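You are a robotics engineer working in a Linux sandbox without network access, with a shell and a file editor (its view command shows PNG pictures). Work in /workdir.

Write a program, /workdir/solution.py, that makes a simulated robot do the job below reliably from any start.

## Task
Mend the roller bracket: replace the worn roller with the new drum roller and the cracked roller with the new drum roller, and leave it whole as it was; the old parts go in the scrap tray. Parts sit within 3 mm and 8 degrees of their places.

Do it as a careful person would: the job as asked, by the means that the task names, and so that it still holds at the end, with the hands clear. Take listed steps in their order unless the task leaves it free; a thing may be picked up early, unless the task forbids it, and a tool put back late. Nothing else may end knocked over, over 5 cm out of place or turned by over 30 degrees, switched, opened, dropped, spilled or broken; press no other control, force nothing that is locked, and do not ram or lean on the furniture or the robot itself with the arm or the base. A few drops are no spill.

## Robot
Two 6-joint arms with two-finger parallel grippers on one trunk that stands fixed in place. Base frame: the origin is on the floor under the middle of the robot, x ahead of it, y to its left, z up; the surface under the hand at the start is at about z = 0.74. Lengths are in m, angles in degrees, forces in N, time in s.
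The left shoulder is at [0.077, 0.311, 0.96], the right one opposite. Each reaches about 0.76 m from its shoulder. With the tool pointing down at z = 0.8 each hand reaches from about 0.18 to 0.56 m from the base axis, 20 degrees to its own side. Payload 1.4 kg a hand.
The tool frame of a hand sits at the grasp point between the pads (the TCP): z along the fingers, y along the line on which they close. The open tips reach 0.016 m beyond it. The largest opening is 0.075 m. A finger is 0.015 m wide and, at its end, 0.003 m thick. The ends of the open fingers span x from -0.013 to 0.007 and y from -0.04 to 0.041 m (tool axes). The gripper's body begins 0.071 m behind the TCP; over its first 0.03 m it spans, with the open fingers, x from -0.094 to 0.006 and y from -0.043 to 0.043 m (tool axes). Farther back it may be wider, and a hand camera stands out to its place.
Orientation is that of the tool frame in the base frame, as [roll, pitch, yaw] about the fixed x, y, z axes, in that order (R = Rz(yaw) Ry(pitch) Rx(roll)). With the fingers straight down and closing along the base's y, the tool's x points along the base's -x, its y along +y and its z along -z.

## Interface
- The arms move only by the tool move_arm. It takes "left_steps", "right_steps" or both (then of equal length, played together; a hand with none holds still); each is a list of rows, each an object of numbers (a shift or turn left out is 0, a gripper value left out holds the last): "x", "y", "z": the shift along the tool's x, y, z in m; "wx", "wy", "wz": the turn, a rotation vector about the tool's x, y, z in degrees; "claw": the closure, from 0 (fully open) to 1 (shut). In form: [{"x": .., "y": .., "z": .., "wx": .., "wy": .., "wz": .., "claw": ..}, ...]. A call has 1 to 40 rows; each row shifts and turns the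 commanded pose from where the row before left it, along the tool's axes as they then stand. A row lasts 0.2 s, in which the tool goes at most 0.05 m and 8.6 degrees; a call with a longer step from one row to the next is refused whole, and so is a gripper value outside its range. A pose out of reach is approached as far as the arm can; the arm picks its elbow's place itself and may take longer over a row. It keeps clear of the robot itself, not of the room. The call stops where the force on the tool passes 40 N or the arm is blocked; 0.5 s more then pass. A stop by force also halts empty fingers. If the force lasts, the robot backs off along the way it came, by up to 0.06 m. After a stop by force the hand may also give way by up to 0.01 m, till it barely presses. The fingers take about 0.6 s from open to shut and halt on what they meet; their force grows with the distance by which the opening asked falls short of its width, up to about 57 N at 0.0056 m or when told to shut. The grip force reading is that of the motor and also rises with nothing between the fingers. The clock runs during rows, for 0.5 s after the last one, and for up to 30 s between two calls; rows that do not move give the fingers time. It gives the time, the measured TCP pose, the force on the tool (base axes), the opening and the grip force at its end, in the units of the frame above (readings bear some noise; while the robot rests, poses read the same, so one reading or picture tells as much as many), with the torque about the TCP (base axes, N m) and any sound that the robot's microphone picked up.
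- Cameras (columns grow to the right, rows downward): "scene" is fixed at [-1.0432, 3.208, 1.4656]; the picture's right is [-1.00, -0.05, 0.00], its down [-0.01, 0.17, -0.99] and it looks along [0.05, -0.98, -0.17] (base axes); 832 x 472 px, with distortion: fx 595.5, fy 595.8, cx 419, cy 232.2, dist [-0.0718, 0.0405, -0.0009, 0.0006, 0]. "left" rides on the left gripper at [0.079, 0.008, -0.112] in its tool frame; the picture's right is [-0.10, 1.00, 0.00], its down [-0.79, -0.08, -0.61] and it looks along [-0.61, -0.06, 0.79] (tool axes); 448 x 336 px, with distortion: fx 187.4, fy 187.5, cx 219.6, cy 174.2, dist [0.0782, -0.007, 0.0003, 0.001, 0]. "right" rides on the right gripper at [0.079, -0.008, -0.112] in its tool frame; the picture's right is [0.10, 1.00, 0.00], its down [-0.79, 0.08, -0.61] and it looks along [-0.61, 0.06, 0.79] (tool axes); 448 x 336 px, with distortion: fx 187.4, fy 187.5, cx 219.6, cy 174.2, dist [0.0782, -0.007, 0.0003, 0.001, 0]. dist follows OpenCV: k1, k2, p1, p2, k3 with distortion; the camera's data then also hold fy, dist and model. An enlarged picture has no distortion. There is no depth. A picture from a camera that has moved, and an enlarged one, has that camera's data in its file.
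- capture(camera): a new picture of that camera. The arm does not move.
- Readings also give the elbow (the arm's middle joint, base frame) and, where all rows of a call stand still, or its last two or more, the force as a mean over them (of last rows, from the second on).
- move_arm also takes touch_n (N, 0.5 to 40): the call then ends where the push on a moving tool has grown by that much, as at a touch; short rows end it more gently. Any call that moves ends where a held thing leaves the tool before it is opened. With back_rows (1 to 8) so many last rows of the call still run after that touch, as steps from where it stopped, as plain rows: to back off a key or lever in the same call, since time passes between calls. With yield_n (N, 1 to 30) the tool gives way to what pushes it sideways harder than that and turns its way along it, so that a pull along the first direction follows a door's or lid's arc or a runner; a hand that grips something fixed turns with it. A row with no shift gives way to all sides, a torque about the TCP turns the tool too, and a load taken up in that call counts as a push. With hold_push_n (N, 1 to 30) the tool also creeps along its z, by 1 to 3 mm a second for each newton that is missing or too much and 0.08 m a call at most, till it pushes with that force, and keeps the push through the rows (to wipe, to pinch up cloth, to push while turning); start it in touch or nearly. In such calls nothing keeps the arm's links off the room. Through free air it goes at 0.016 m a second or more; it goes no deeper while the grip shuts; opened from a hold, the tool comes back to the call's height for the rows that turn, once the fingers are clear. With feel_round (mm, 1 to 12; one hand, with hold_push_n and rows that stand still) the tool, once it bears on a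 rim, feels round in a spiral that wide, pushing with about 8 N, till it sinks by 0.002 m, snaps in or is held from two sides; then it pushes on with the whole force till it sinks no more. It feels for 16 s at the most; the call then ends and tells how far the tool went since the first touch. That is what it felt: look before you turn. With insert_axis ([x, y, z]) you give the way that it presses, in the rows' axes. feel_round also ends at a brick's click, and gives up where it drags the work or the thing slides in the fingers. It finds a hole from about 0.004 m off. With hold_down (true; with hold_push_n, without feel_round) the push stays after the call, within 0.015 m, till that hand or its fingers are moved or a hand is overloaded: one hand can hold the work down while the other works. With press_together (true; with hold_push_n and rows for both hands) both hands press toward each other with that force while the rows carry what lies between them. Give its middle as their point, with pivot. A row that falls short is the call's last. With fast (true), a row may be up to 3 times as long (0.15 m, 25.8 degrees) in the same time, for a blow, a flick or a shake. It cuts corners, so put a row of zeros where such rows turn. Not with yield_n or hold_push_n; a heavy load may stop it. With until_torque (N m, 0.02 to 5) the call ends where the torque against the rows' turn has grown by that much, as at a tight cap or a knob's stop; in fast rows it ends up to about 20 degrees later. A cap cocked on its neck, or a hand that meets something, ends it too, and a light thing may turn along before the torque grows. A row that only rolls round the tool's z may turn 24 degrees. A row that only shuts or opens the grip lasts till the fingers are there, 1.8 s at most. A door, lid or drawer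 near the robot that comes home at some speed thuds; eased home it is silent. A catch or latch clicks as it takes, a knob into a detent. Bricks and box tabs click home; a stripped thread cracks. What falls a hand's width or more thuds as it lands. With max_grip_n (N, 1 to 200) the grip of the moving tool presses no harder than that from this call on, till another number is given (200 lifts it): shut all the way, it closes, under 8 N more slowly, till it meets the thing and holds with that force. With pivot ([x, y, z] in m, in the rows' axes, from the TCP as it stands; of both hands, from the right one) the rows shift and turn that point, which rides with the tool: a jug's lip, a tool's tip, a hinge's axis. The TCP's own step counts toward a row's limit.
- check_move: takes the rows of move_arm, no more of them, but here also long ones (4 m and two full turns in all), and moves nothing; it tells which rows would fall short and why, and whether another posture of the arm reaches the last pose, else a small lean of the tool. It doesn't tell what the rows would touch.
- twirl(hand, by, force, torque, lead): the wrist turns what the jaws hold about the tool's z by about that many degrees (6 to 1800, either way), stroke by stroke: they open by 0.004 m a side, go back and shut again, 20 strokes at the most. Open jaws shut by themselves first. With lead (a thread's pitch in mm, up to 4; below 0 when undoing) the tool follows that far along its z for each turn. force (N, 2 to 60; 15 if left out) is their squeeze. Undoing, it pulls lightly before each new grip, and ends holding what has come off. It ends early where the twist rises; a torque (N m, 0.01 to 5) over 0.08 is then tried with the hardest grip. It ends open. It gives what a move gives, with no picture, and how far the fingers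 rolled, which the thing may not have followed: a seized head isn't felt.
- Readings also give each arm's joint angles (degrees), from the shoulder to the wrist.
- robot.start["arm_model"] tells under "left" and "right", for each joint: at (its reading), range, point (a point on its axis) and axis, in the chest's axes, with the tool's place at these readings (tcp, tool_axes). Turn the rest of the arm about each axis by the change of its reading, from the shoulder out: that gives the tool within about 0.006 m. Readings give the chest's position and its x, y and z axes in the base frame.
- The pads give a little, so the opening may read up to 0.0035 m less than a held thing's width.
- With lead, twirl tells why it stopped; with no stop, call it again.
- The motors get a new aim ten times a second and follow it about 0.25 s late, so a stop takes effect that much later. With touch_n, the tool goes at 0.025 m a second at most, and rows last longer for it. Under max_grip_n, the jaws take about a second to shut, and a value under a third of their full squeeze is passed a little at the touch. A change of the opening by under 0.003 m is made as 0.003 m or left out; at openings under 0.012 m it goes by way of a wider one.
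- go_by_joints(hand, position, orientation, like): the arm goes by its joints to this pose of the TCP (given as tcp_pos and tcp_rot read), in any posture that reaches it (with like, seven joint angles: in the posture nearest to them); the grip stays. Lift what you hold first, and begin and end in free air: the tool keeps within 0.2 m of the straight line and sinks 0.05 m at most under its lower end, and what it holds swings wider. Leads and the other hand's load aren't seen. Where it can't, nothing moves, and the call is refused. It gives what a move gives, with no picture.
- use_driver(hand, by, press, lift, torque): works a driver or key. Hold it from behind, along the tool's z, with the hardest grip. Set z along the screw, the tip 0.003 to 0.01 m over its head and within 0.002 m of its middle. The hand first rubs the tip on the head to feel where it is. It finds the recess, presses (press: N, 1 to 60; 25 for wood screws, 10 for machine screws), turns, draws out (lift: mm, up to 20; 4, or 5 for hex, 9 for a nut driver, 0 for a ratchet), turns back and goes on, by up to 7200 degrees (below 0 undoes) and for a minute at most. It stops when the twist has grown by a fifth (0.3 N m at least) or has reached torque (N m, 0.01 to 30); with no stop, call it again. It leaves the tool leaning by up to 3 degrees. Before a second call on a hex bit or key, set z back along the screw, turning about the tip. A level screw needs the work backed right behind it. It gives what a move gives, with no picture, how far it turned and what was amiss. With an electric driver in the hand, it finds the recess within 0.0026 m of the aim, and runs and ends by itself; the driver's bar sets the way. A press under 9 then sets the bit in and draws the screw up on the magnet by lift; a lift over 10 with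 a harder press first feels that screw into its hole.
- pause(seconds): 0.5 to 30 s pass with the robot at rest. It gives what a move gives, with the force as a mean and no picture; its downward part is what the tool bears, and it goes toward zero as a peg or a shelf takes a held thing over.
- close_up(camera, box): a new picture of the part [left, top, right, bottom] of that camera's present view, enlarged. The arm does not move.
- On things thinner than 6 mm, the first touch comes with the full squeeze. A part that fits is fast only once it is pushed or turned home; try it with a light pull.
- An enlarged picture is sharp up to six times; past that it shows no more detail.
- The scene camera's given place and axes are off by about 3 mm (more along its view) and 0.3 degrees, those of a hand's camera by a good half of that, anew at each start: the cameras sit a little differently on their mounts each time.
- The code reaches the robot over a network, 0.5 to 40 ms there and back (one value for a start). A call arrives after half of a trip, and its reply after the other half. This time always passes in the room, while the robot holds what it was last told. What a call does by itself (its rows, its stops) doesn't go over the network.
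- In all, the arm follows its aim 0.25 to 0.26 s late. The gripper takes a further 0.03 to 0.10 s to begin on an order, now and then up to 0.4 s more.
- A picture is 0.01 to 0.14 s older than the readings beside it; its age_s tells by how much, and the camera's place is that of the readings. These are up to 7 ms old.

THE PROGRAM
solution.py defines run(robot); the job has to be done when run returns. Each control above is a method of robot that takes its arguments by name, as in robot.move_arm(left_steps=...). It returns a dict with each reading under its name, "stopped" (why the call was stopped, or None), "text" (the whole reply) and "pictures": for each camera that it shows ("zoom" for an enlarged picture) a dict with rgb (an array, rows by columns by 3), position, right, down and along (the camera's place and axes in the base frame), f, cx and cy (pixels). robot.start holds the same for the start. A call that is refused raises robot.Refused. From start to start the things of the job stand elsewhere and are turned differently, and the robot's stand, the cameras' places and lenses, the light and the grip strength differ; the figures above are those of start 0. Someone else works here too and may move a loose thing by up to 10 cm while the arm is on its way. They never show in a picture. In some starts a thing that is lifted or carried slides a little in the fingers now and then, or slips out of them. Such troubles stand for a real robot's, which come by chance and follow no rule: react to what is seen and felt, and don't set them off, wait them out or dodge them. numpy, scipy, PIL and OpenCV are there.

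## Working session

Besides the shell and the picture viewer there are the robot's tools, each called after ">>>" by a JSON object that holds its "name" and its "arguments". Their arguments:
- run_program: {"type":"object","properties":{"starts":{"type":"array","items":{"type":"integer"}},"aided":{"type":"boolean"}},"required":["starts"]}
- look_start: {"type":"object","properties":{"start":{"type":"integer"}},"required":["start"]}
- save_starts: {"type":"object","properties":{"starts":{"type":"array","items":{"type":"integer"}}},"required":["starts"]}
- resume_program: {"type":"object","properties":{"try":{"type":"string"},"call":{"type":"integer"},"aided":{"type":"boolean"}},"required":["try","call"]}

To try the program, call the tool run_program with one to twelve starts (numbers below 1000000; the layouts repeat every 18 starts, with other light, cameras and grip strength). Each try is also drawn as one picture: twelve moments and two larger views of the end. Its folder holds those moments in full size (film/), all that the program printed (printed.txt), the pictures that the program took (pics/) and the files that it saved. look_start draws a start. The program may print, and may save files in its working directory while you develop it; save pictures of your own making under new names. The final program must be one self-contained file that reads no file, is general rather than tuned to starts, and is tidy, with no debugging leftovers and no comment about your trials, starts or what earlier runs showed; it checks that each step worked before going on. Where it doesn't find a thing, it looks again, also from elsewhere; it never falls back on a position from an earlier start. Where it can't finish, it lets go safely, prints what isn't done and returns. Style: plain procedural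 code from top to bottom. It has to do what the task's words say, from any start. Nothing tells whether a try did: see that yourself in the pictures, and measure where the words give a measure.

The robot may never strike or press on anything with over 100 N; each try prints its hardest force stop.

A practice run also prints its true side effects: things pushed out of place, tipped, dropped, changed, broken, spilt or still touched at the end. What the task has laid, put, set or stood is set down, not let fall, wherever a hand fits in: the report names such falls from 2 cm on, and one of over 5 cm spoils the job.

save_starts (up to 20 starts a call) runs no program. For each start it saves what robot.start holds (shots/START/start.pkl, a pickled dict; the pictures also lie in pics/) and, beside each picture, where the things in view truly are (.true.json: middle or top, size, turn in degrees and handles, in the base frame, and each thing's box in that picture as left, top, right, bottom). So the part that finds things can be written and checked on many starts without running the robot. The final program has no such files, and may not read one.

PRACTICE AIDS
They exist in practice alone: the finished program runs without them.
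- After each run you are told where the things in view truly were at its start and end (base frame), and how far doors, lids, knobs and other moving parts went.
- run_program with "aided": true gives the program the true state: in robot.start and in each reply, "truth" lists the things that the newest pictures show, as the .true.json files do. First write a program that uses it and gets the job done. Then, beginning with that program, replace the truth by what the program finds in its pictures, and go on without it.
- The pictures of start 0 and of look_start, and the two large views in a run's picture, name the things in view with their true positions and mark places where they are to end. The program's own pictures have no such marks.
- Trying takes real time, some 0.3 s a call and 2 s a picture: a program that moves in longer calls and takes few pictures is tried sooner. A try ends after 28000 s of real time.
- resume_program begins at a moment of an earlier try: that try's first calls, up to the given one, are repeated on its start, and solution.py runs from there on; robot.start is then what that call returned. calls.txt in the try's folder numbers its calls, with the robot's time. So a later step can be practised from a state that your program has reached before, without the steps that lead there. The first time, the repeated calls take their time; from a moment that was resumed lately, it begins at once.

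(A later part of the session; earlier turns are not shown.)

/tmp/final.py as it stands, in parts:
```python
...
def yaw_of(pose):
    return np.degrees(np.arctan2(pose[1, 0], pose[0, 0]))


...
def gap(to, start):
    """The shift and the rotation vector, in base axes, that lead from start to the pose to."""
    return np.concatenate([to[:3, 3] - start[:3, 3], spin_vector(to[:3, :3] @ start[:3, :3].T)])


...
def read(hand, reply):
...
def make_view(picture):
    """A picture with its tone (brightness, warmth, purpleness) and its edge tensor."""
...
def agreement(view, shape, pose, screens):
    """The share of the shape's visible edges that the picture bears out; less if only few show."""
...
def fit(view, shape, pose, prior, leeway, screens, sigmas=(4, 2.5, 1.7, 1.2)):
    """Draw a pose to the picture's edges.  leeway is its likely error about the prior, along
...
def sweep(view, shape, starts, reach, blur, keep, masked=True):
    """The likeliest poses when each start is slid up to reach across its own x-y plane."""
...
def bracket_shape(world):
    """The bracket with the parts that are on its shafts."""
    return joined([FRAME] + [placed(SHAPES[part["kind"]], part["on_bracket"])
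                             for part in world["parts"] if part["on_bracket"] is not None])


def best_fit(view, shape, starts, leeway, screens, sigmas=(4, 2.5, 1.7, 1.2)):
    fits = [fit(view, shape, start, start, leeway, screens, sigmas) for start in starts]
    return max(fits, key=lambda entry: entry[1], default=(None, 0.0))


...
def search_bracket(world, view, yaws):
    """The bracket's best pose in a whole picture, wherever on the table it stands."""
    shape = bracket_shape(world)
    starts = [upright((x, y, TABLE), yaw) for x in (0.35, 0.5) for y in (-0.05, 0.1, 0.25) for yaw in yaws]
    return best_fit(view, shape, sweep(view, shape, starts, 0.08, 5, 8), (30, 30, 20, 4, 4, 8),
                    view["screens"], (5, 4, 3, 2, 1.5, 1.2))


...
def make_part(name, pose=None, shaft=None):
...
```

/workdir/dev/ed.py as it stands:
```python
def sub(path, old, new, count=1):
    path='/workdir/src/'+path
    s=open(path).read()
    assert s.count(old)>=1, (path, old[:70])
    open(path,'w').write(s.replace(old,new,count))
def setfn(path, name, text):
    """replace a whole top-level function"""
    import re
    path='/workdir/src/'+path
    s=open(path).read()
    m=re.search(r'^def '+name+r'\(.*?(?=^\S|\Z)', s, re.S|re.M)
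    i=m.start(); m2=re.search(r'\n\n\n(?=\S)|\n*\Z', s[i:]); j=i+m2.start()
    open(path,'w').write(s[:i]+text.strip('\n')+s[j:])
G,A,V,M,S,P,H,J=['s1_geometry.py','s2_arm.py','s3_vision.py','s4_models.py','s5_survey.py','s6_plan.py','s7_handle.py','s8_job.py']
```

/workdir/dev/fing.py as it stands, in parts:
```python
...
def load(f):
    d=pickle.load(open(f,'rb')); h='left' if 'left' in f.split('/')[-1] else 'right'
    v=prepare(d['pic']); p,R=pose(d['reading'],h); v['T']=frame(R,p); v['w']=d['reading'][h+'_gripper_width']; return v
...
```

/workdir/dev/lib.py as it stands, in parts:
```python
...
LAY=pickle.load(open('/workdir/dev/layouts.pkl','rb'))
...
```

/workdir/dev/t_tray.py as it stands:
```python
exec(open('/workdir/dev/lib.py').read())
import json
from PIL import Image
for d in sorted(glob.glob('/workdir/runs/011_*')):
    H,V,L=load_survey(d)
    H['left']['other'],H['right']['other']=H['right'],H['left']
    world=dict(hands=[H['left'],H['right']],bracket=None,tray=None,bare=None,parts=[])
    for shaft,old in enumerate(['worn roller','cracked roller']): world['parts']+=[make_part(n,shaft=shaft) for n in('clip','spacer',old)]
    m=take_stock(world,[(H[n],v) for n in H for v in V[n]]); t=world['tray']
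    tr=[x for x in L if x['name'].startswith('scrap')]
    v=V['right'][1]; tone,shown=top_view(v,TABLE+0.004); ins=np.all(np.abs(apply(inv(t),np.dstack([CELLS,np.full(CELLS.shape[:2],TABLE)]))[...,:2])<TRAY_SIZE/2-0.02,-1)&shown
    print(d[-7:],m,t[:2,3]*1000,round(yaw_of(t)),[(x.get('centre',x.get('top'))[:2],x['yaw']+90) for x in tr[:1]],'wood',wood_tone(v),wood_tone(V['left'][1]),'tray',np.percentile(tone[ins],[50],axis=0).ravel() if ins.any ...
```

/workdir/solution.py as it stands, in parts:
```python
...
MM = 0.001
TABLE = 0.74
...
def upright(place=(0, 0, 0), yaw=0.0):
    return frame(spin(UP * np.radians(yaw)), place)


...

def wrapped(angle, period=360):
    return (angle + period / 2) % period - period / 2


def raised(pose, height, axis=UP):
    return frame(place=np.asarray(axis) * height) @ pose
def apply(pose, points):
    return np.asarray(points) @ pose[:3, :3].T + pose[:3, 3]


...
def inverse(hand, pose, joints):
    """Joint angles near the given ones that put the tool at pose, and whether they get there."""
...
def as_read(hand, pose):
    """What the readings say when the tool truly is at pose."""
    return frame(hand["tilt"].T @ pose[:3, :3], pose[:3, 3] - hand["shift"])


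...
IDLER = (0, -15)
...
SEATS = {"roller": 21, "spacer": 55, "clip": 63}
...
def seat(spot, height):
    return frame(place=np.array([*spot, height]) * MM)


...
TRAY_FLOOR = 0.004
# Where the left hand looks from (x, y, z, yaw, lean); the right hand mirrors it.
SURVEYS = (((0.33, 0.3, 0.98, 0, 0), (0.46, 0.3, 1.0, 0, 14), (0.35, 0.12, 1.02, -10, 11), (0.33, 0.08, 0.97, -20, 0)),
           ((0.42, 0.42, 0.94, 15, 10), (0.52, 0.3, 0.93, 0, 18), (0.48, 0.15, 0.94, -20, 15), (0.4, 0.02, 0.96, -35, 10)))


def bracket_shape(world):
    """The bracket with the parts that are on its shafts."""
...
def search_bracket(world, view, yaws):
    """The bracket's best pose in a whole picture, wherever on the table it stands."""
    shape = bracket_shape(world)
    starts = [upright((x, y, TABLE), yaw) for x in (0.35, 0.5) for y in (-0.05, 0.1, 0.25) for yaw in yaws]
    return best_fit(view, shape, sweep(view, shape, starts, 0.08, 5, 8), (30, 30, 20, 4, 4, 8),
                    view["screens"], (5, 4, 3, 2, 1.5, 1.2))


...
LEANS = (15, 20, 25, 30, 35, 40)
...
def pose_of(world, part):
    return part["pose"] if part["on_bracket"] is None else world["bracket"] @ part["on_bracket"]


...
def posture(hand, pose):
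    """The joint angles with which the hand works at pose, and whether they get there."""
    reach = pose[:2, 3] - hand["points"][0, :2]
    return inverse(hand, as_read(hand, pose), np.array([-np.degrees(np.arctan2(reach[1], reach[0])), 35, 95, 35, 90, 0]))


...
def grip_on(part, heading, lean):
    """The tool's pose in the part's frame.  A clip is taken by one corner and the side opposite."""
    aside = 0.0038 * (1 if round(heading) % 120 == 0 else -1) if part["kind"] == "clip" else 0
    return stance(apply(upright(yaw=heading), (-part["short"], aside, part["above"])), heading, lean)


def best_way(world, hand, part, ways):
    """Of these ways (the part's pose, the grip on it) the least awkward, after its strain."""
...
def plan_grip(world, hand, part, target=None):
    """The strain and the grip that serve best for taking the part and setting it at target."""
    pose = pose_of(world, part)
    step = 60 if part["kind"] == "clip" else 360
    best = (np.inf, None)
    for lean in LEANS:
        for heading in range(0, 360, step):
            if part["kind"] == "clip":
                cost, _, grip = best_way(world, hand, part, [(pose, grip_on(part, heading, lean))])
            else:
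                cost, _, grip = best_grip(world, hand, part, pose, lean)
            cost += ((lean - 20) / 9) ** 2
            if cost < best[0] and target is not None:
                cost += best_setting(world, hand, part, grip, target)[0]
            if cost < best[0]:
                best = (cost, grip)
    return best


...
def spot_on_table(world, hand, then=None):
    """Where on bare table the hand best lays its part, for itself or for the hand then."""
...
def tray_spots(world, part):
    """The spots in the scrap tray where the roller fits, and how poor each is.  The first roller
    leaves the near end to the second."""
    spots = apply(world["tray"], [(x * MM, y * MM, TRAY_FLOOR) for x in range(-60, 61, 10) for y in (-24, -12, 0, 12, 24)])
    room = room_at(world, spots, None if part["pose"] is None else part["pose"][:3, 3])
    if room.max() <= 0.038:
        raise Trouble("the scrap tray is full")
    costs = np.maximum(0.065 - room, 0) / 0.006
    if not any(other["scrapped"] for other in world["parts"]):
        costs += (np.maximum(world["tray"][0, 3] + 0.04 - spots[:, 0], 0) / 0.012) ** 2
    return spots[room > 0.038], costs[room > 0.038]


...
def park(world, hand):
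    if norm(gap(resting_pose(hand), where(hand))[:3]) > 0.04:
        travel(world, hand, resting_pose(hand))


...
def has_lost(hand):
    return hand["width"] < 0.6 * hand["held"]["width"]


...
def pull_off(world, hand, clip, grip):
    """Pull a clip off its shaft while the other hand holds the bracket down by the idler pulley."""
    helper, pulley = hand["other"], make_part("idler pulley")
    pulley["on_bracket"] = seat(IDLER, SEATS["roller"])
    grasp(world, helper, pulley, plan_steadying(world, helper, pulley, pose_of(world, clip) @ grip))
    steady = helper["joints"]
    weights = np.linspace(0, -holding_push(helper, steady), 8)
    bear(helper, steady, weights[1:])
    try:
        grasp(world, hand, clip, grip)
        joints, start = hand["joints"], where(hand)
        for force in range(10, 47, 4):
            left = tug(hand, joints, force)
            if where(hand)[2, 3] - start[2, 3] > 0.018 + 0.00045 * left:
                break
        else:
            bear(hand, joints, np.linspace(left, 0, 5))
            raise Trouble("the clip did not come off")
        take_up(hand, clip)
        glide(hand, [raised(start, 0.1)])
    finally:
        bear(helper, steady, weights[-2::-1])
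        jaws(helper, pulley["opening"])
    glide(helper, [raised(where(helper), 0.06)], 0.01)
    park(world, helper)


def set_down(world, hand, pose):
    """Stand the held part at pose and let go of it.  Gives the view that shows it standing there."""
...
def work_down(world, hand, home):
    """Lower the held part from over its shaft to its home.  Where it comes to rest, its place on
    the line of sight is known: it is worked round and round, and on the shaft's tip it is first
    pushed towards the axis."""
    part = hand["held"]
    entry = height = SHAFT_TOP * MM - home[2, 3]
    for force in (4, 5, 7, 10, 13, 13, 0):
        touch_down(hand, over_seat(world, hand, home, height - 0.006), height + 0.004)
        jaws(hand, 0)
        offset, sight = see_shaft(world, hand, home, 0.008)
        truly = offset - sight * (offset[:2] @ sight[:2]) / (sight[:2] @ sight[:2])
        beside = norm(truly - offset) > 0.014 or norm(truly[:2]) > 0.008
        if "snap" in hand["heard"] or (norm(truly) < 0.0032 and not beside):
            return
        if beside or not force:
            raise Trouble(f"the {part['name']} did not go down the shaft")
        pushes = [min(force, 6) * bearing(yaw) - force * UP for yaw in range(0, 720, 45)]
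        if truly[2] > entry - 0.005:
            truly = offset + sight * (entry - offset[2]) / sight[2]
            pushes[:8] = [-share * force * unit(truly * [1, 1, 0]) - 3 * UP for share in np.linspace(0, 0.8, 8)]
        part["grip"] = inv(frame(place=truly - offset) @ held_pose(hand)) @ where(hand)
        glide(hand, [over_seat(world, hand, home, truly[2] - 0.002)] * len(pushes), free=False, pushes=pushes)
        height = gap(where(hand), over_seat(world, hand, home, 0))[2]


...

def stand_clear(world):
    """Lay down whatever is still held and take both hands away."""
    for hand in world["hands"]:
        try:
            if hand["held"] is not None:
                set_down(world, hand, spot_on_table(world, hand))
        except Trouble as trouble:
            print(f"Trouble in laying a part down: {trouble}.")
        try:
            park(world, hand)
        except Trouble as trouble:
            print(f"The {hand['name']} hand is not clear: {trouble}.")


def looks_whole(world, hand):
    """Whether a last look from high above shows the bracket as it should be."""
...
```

```bash
cd /workdir && cp -r src dev/src_v6 && python3 - <<'E'
import sys; sys.path.insert(0,'dev')
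from ed import *
sub(G,'''def wrapped(angle, period=360):
    return (angle + period / 2) % period - period / 2


''','')
sub(H,'''    pulley["on_bracket"] = seat(IDLER, SEATS["roller"])
''','''    pulley["on_bracket"] = seat(IDLER, SEATS["roller"])
    park(world, hand)
''')
sub(H,'(4, 5, 7, 10, 13, 13, 0)','(4, 5, 7, 10, 13, 16, 16, 0)')
sub(H,'norm(truly - offset) > 0.014 or norm(truly[:2]) > 0.008','norm(truly - offset) > 0.012 or norm(truly[:2]) > 0.007')
sub(S,'''SURVEYS = (((0.33, 0.3, 0.98, 0, 0), (0.46, 0.3, 1.0, 0, 14), (0.35, 0.12, 1.02, -10, 11), (0.33, 0.08, 0.97, -20, 0)),
           ((0.42, 0.42, 0.94, 15, 10), (0.52, 0.3, 0.93, 0, 18), (0.48, 0.15, 0.94, -20, 15), (0.4, 0.02, 0.96, -35, 10)))
''','''SURVEYS = (((0.33, 0.3, 0.98, 0, 0), (0.46, 0.3, 1.0, 0, 14),
            (0.35, 0.12, 1.02, -10, 11), (0.33, 0.08, 0.97, -20, 0)),
           ((0.42, 0.42, 0.94, 15, 10), (0.52, 0.3, 0.93, 0, 18),
            (0.48, 0.15, 0.94, -20, 15), (0.4, 0.02, 0.96, -35, 10)))
''')
sub(S,'''    starts = [upright((x, y, TABLE), yaw) for x in (0.35, 0.5) for y in (-0.05, 0.1, 0.25) for yaw in yaws]
''','''    starts = [upright((x, y, TABLE), yaw) for x in (0.35, 0.5) for y in np.linspace(-0.3, 0.3, 5) for yaw in yaws]
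''')
sub(P,'''    return inverse(hand, as_read(hand, pose), np.array([-np.degrees(np.arctan2(reach[1], reach[0])), 35, 95, 35, 90, 0]))
''','''    guess = np.array([-np.degrees(np.arctan2(reach[1], reach[0])), 35, 95, 35, 90, 0])
    return inverse(hand, as_read(hand, pose), guess)
''')
sub(P,'''    best = (np.inf, None)
    for lean in LEANS:
        for heading in range(0, 360, 10):
            cost, pose, grip = best_way(world, helper, pulley, [(pose_of(world, pulley), grip_on(pulley, heading, lean))])
''','''    pose = pose_of(world, pulley)
    best = (np.inf, None)
    for lean in LEANS:
        for heading in range(0, 360, 10):
            cost, _, grip = best_way(world, helper, pulley, [(pose, grip_on(pulley, heading, lean))])
''')
sub(P,'''    spots = apply(world["tray"], [(x * MM, y * MM, TRAY_FLOOR) for x in range(-60, 61, 10) for y in (-24, -12, 0, 12, 24)])
''','''    spots = apply(world["tray"], [(x * MM, y * MM, TRAY_FLOOR) for x in range(-60, 61, 10) for y in range(-24, 25, 12)])
''')
setfn(J,'stand_clear','''
def stand_clear(world):
    """Lay down whatever is still held and take both hands away."""
    for hand in world["hands"]:
        for _ in range(3):
            if hand["held"] is not None and not has_lost(hand):
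                with suppress(Trouble):
                    set_down(world, hand, spot_on_table(world, hand))
        if hand["held"] is not None:
            print(f"The {hand['held']['name']} could not be laid down.")
        try:
            park(world, hand)
        except Trouble as trouble:
            print(f"The {hand['name']} hand is not clear: {trouble}.")
''')
E
grep -n wrapped src/*.py dev/debug.py; cat src/s[1-9]*.py > solution.py; python3 -c "import solution"; awk 'length>120' solution.py; wc -l solution.py; time timeout 550 python3 dev/t_tray.py 2>&1 | cut -c1-70
```

```text
1757 solution.py
start18 None [ 495. -240.] -2 [([0.5, -0.235], 1.0)] wood [ 4.93  0.54
start19 None [ 630. -170.] -6 [([0.616, -0.175], -5.0)] wood [ 4.94  0
start20 None [ 610. -250.] 6 [([0.595, -0.26], 3.0)] wood [ 5.15  0.68
start22 None [ 590. -255.] -4 [([0.592, -0.25], -4.0)] wood [ 4.83  0.
start23 None [ 520. -285.] 2 [([0.525, -0.286], 4.0)] wood [ 4.92  0.7
start24 None [ 490. -245.] 8 [([0.491, -0.241], 8.0)] wood [ 4.85  0.5
start26 None [ 495. -295.] -2 [([0.495, -0.3], 0.0)] wood [ 4.97  0.69
start27 None [ 545. -195.] 10 [([0.545, -0.188], 11.0)] wood [ 5.05  0
start28 None [ 500. -120.] -6 [([0.497, -0.129], -8.0)] wood [ 5.04  0
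start33 None [ 495. -245.] -2 [([0.495, -0.25], 0.0)] wood [ 5.11  0.6
start34 None [ 500. -195.] -2 [([0.495, -0.2], 0.0)] wood [ 5.01  0.6 
start35 None [ 490. -235.] 2 [([0.493, -0.236], 3.0)] wood [ 5.09  0.6
real	7m10.293s
user	7m8.074s
sys	0m1.631s
```

```bash
cd /workdir && cat > dev/t_search.py <<'E'
exec(open('/workdir/dev/lib.py').read())
for d in sorted(glob.glob('/workdir/runs/03[45]_*')):
    f=sorted(glob.glob(d+'/v0[012]*_search_bracket.pkl'))[0]; D=pickle.load(open(f,'rb')); v=make_view(D['view'])
    world=dict(parts=[make_part(n,shaft=s) for s in (0,1) for n in('clip','spacer','old roller')])
    old=agreement(v,D['shape'],D['pose'],v['screens']); t=time.process_time()
    p,s=search_bracket(world,v,range(0,360,8))
    print(d[-7:],f'{old:.2f} {s:.2f} {norm(gap(p,D["pose"])[:3])*1000:.1f} mm {time.process_time()-t:.0f}s',end=' | ',flush=True)
E
timeout 550 python3 dev/t_search.py; cd dev; python3 t_plan.py 1 4 | cut -c1-200
```

```text
start72 0.64 0.64 0.0 mm 20s | start73 0.62 0.62 0.0 mm 19s | start74 0.53 0.52 0.0 mm 18s | start75 0.60 0.60 0.0 mm 20s | start76 0.50 0.50 0.0 mm 19s | start77 0.59 0.59 0.3 mm 14s | start78 0.55 0.55 0.0 mm 16s | start79 0.59 0.32 114.2 mm 17s | start80 0.58 0.58 0.4 mm 18s | start81 0.50 0.50 0.1 mm 18s | start82 0.60 0.60 0.0 mm 17s | start83 0.61 0.61 0.0 mm 16s | start84 0.60 0.60 0.0 mm 18s | start85 0.55 0.55 0.1 mm 19s | start86 0.55 0.55 0.0 mm 20s | start87 0.56 0.56 0.0 mm 21s | start88 0.56 0.56 0.0 mm 19s | start89 0.64 0.31 247.8 mm 14s | 1 0 | (h40:68 f23 x255) L25:78 >118 | L25:79 >112 | L25:82 >129@34,10 R40:111 >63@65,-18 | L25:75 >82 | L25:112 >79 | L25:118 >78 x313 16s
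1 1 | (h20:92 f32 x264) R25:77 >110 | L25:85 >119 | R25:81 >69@58,-17 | L40:70 >110 | L25:119 >85 | R25:110 >77 x296 11s
4 0 | (h40:79 f24 x277) L20:126 >148 | L20:128 >117 | L20:129 >125@34,6 R35:112 >76@62,-26 | L20:80 >129 | L20:117 >128 | L20:148 >126 x194 15s
4 1 | (h35:119 f32 x197) R40:50 >101 | L35:74 >83 | L35:74 >112@42,-2 R20:90 >81@54,-25 | L35:66 >74 | L35:83 >74 | L35:87 >73 x318 21s
```

```bash
cd /workdir && for d in runs/03[0-5]_*; do awk '/^# advance/{exit} /search_bracket/{printf "%s ",$3}' $d/printed.txt; echo -n "| "; done; echo; cat > dev/t_search2.py <<'E'
exec(open('/workdir/dev/lib.py').read())
for d in ['runs/034_start79','runs/035_start89','runs/034_start76','runs/034_start81']:
    f=sorted(glob.glob(d+'/v0[012]*_search_bracket.pkl'))[0]; D=pickle.load(open(f,'rb')); v=make_view(D['view']); sh=D['shape']; T=D['pose']
    print(f,T[:3,3],yaw_of(T),np.degrees(T[:2,2]))
    for name,ys in (('old',(-0.05,0.1,0.25)),('new',np.linspace(-0.3,0.3,5))):
        st=[upright((x,y,TABLE),yaw) for x in (0.35,0.5) for y in ys for yaw in range(0,360,8)]
        C=sweep(v,sh,st,0.08,5,16)
        print('  ',name,' '.join(f"{norm(gap(c,T)[:2])*1000:.0f}/{np.degrees(gap(c,T)[5]):.0f}:{fit(v,sh,c,c,(30,30,20,4,4,8),v['screens'],(5,4,3,2,1.5,1.2))[1]:.2f}" for c in C))
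E
python3 dev/t_search2.py
```

```text
0.59/854 | 0.57/1039 | 0.49/1103 0.25/606 0.49/1105 0.45/1150 0.50/468 | 0.61/993 | 0.57/1048 | 0.58/1066 | | 0.51/1143 | 0.48/809 0.55/929 | 0.57/1110 | 0.66/536 | 0.53/1094 | 0.55/658 | 0.58/1108 | 0.52/1107 | 0.52/1144 | 0.48/808 0.54/893 | 0.31/751 0.60/711 | 0.62/1084 | 0.47/820 0.54/1086 | 0.58/742 | 0.60/699 | 0.52/634 | 0.64/701 | 0.62/1096 | 0.53/675 | 0.46/1048 0.60/1084 | 0.50/1101 0.56/812 | 0.59/747 | 0.55/718 | 0.59/638 | 0.58/856 | 0.50/1037 | 0.60/1102 | 0.61/1141 | 0.60/1112 | 0.55/523 | 0.55/1069 | 0.56/943 | 0.56/897 | 0.64/543 | 
runs/034_start79/v021_search_bracket.pkl [0.5  0.04 0.74] -91.80585241958165 [ 2.1  -2.18]
   old 122/180:0.24 127/4:0.25 127/-172:0.20 117/12:0.32 121/172:0.20 125/-4:0.28 120/20:0.33 5/-4:0.59 121/156:0.21 129/-164:0.33 137/-164:0.33 135/20:0.30 8/4:0.58 3/-12:0.59 114/164:0.19 118/28:0.32
   new 125/180:0.25 129/-172:0.20 124/12:0.32 242/156:0.20 126/-4:0.24 126/4:0.22 118/-4:0.28 251/164:0.19 117/12:0.32 8/-4:0.58 123/-172:0.20 123/172:0.20 112/172:0.20 122/20:0.33 121/156:0.21 128/164:0.21
runs/035_start89/v021_search_bracket.pkl [0.44 0.07 0.73] -116.04535985578615 [1.9  1.29]
   old 227/-132:0.26 21/-156:0.20 66/28:0.18 202/-108:0.26 9/-4:0.64 218/-124:0.32 5/4:0.64 128/4:0.24 45/20:0.64 243/148:0.24 42/-20:0.64 142/124:0.30 36/-148:0.24 232/132:0.26 215/-116:0.30 108/-116:0.21
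   new 248/-164:0.15 248/4:0.25 252/-172:0.14 250/-180:0.22 249/28:0.19 247/-4:0.29 246/-12:0.31 233/-140:0.21 216/-116:0.30 22/-156:0.20 244/-156:0.16 252/12:0.18 252/20:0.19 243/44:0.18 226/-124:0.31 234/52:0.18
runs/034_start76/v011_search_bracket.pkl [0.48 0.1  0.75] -36.64659170882659 [-2.91  2.61]
   old 2/-3:0.50 1/5:0.50 123/-27:0.24 122/-179:0.24 122/-19:0.21 121/173:0.24 124/-171:0.18 122/173:0.24 25/-179:0.22 116/-35:0.17 124/-19:0.22 121/-27:0.23 29/157:0.20 218/117:0.28 2/13:0.50 178/-107:0.24
   new 1/5:0.50 4/-3:0.50 120/-19:0.21 119/-27:0.23 123/-179:0.24 127/173:0.24 122/-171:0.22 25/-179:0.22 115/-35:0.17 24/-155:0.14 33/149:0.20 21/157:0.20 113/-67:0.20 5/-11:0.50 127/-179:0.19 108/117:0.26
runs/034_start81/v021_search_bracket.pkl [0.4  0.1  0.74] -82.6057945426851 [1.52 0.82]
   old 3/3:0.50 9/-5:0.50 13/3:0.50 25/179:0.20 28/179:0.20 15/-5:0.50 121/-173:0.20 13/11:0.50 122/179:0.21 126/-173:0.21 35/-149:0.19 122/179:0.19 115/27:0.33 123/179:0.16 122/35:0.32 27/-157:0.16
   new 3/3:0.50 12/3:0.50 7/-5:0.50 13/11:0.50 26/179:0.20 237/147:0.15 122/179:0.16 31/179:0.21 123/-173:0.21 119/179:0.21 240/155:0.14 34/-149:0.18 123/-173:0.20 31/-157:0.17 18/-5:0.50 121/35:0.32
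```

```bash
cd /workdir && python3 - <<'E'
import sys; sys.path.insert(0,'dev')
from ed import *
setfn(S,'search_bracket','''
def search_bracket(world, view, yaws):
    """The bracket's best pose in a whole picture, wherever within reach of both hands it stands."""
    shape, starts = bracket_shape(world), []
    for x in (0.35, 0.5):
        for y in np.linspace(-0.3, 0.3, 5):
            starts += sweep(view, shape, [upright((x, y, TABLE), yaw) for yaw in yaws], 0.08, 5, 3)
    return best_fit(view, shape, starts, (30, 30, 20, 4, 4, 8), view["screens"], (5, 4, 3, 2, 1.5, 1.2))
''')
E
cat > dev/t_search.py <<'E'
exec(open('/workdir/dev/lib.py').read())
F=sorted(glob.glob('/workdir/runs/03[2-5]_*/v0[012][0-9]_search_bracket.pkl'))[int(sys.argv[1])::2]
for f in F:
    D=pickle.load(open(f,'rb')); v=make_view(D['view'])
    world=dict(parts=[make_part(n,shaft=s) for s in (0,1) for n in('clip','spacer','old roller')])
    old=agreement(v,D['shape'],D['pose'],v['screens']); t=time.process_time()
    p,s=search_bracket(world,v,range(0,360,8))
    print(f.split('/')[3][9:],f'{old:.2f} {s:.2f} {norm(gap(p,D["pose"])[:3])*1000:.0f}mm {time.process_time()-t:.0f}s',end=' | ',flush=True)
E
export OMP_NUM_THREADS=1; timeout 570 python3 dev/t_search.py 0 > /tmp/a.txt & timeout 570 python3 dev/t_search.py 1 > /tmp/b.txt; wait; cat /tmp/a.txt /tmp/b.txt
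```

```text
47 0.51 0.51 0mm 23s | 51 0.55 0.55 0mm 20s | 53 0.66 0.66 0mm 18s | 56 0.55 0.55 0mm 23s | 66 0.52 0.52 0mm 22s | 51 0.48 0.48 0mm 21s | 54 0.31 0.57 288mm 21s | 57 0.62 0.62 0mm 19s | 58 0.47 0.47 0mm 16s | 60 0.60 0.60 0mm 21s | 72 0.64 0.32 127mm 19s | 74 0.53 0.52 0mm 15s | 75 0.46 0.46 0mm 15s | 76 0.56 0.56 0mm 22s | 78 0.55 0.55 0mm 22s | 80 0.58 0.58 0mm 20s | 82 0.60 0.60 0mm 20s | 84 0.60 0.60 0mm 22s | 86 0.55 0.55 0mm 22s | 88 0.56 0.56 0mm 22s | 51 0.48 0.48 0mm 22s | 52 0.57 0.57 0mm 20s | 55 0.53 0.53 0mm 20s | 63 0.58 0.58 0mm 22s | 47 0.52 0.52 0mm 21s | 51 0.54 0.54 0mm 23s | 54 0.60 0.60 0mm 23s | 58 0.54 0.54 0mm 18s | 59 0.58 0.58 0mm 19s | 61 0.52 0.31 190mm 21s | 73 0.62 0.62 0mm 20s | 75 0.60 0.60 0mm 19s | 76 0.50 0.50 0mm 20s | 77 0.59 0.59 0mm 22s | 79 0.59 0.34 137mm 21s | 81 0.50 0.50 0mm 22s | 83 0.61 0.61 0mm 22s | 85 0.55 0.55 0mm 23s | 87 0.56 0.56 0mm 22s | 89 0.64 0.64 0mm 23s | 
```

```bash
cd /workdir && cat > dev/t_search3.py <<'E'
exec(open('/workdir/dev/lib.py').read())
F=[sorted(glob.glob(f'runs/{d}/v0[012][0-9]_search_bracket.pkl'))[0] for d in ('034_start79','035_start89','034_start72','033_start61','033_start54','033_start51')]+sorted(glob.glob('runs/030_start4[45]/v0[012][0-9]_search_bracket.pkl'))[:2]
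for f in F[int(sys.argv[1])::2]:
    D=pickle.load(open(f,'rb')); v=make_view(D['view']); sh=D['shape']; T=D['pose']
    L=LAY[int(f.split('start')[1].split('/')[0])%18]; b=[x for x in L if x['name']=='roller bracket'][0]
    if agreement(v,sh,T,v['screens'])<0.4: T=search_bracket(dict(parts=[make_part(n,shaft=s) for s in (0,1) for n in('clip','spacer','old roller')]),v,range(0,360,8))[0]
    print(f[5:16],end=' ')
    for blur,step in((5,8),(5,4),(7,6),(9,6),(11,6)):
        t=time.process_time(); ranks=[]
        for x in (0.35,0.5):
            for y in np.linspace(-0.3,0.3,5):
                if np.abs(T[:2,3]-(x,y)).max()>0.1: continue
                C=sweep(v,sh,[upright((x,y,TABLE),yaw) for yaw in range(0,360,step)],0.08,blur,12)
                ranks.append(next((i for i,c in enumerate(C) if norm(gap(c,T)[:2])<0.025 and abs(np.degrees(gap(c,T)[5]))<13),99))
        print(f'b{blur}/{step}: {min(ranks)} ({(time.process_time()-t)/len(ranks):.1f}s)',end='  ')
    print(flush=True)
E
export OMP_NUM_THREADS=1; timeout 570 python3 dev/t_search3.py 0 > /tmp/a.txt & timeout 570 python3 dev/t_search3.py 1 > /tmp/b.txt; wait; cat /tmp/a.txt /tmp/b.txt
```

```text
034_start79 b5/8: 4 (1.8s)  b5/4: 9 (3.2s)  b7/6: 7 (2.0s)  b9/6: 10 (1.9s)  b11/6: 99 (1.9s)  
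034_start72 b5/8: 3 (1.8s)  b5/4: 6 (3.2s)  b7/6: 6 (1.9s)  b9/6: 7 (1.8s)  b11/6: 7 (1.7s)  
033_start54 b5/8: 0 (1.4s)  b5/4: 1 (2.7s)  b7/6: 1 (1.6s)  b9/6: 2 (1.5s)  b11/6: 4 (1.5s)  
030_start44 b5/8: 0 (1.4s)  b5/4: 0 (2.8s)  b7/6: 0 (1.2s)  b9/6: 0 (1.1s)  b11/6: 0 (1.1s)  
035_start89 b5/8: 0 (1.8s)  b5/4: 0 (3.6s)  b7/6: 1 (2.0s)  b9/6: 6 (1.8s)  b11/6: 99 (1.7s)  
033_start61 b5/8: 7 (1.7s)  b5/4: 10 (3.3s)  b7/6: 7 (2.1s)  b9/6: 99 (2.0s)  b11/6: 99 (1.9s)  
033_start51 b5/8: 0 (2.0s)  b5/4: 0 (3.7s)  b7/6: 0 (2.2s)  b9/6: 0 (1.7s)  b11/6: 0 (1.2s)  
030_start45 b5/8: 0 (1.6s)  b5/4: 0 (3.2s)  b7/6: 0 (1.9s)  b9/6: 0 (1.8s)  b11/6: 0 (1.8s)  
```

```bash
cd /workdir && sed -i 's/for yaw in yaws\], 0.08, 5, 3)/for yaw in yaws], 0.08, 5, 10)/' src/s5_survey.py && export OMP_NUM_THREADS=1; timeout 575 python3 dev/t_search.py 0 > /tmp/a.txt & timeout 575 python3 dev/t_search.py 1 > /tmp/b.txt; wait; cat /tmp/a.txt /tmp/b.txt
```

```text
47 0.51 0.51 0mm 25s | 51 0.55 0.55 0mm 29s | 53 0.66 0.66 0mm 23s | 56 0.55 0.55 0mm 30s | 66 0.52 0.52 0mm 30s | 51 0.48 0.48 0mm 33s | 54 0.31 0.57 288mm 36s | 57 0.62 0.62 0mm 35s | 58 0.47 0.47 0mm 26s | 60 0.60 0.60 0mm 29s | 72 0.64 0.64 0mm 30s | 74 0.53 0.52 0mm 28s | 75 0.46 0.46 0mm 29s | 76 0.56 0.56 0mm 28s | 78 0.55 0.55 0mm 29s | 80 0.58 0.58 0mm 27s | 82 0.60 0.60 0mm 25s | 84 0.60 0.60 0mm 28s | 86 0.55 0.55 0mm 36s | 51 0.48 0.48 0mm 24s | 52 0.57 0.57 0mm 25s | 55 0.53 0.53 0mm 22s | 63 0.58 0.58 0mm 24s | 47 0.52 0.52 0mm 28s | 51 0.54 0.54 0mm 25s | 54 0.60 0.60 0mm 24s | 58 0.54 0.54 0mm 25s | 59 0.58 0.59 0mm 30s | 61 0.52 0.52 0mm 36s | 73 0.62 0.62 0mm 36s | 75 0.60 0.60 0mm 34s | 76 0.50 0.50 0mm 31s | 77 0.59 0.59 0mm 27s | 79 0.59 0.59 1mm 32s | 81 0.50 0.50 0mm 35s | 83 0.61 0.61 0mm 31s | 85 0.55 0.55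 0mm 30s | 87 0.56 0.56 0mm 31s | 
```

```bash
cd /workdir && cat src/s[1-9]*.py > solution.py && cp solution.py dev/final_v2.py && python3 -c "import solution" && grep -c -E "pickle|DBG|truth|imwrite" solution.py
```

```text
0
```

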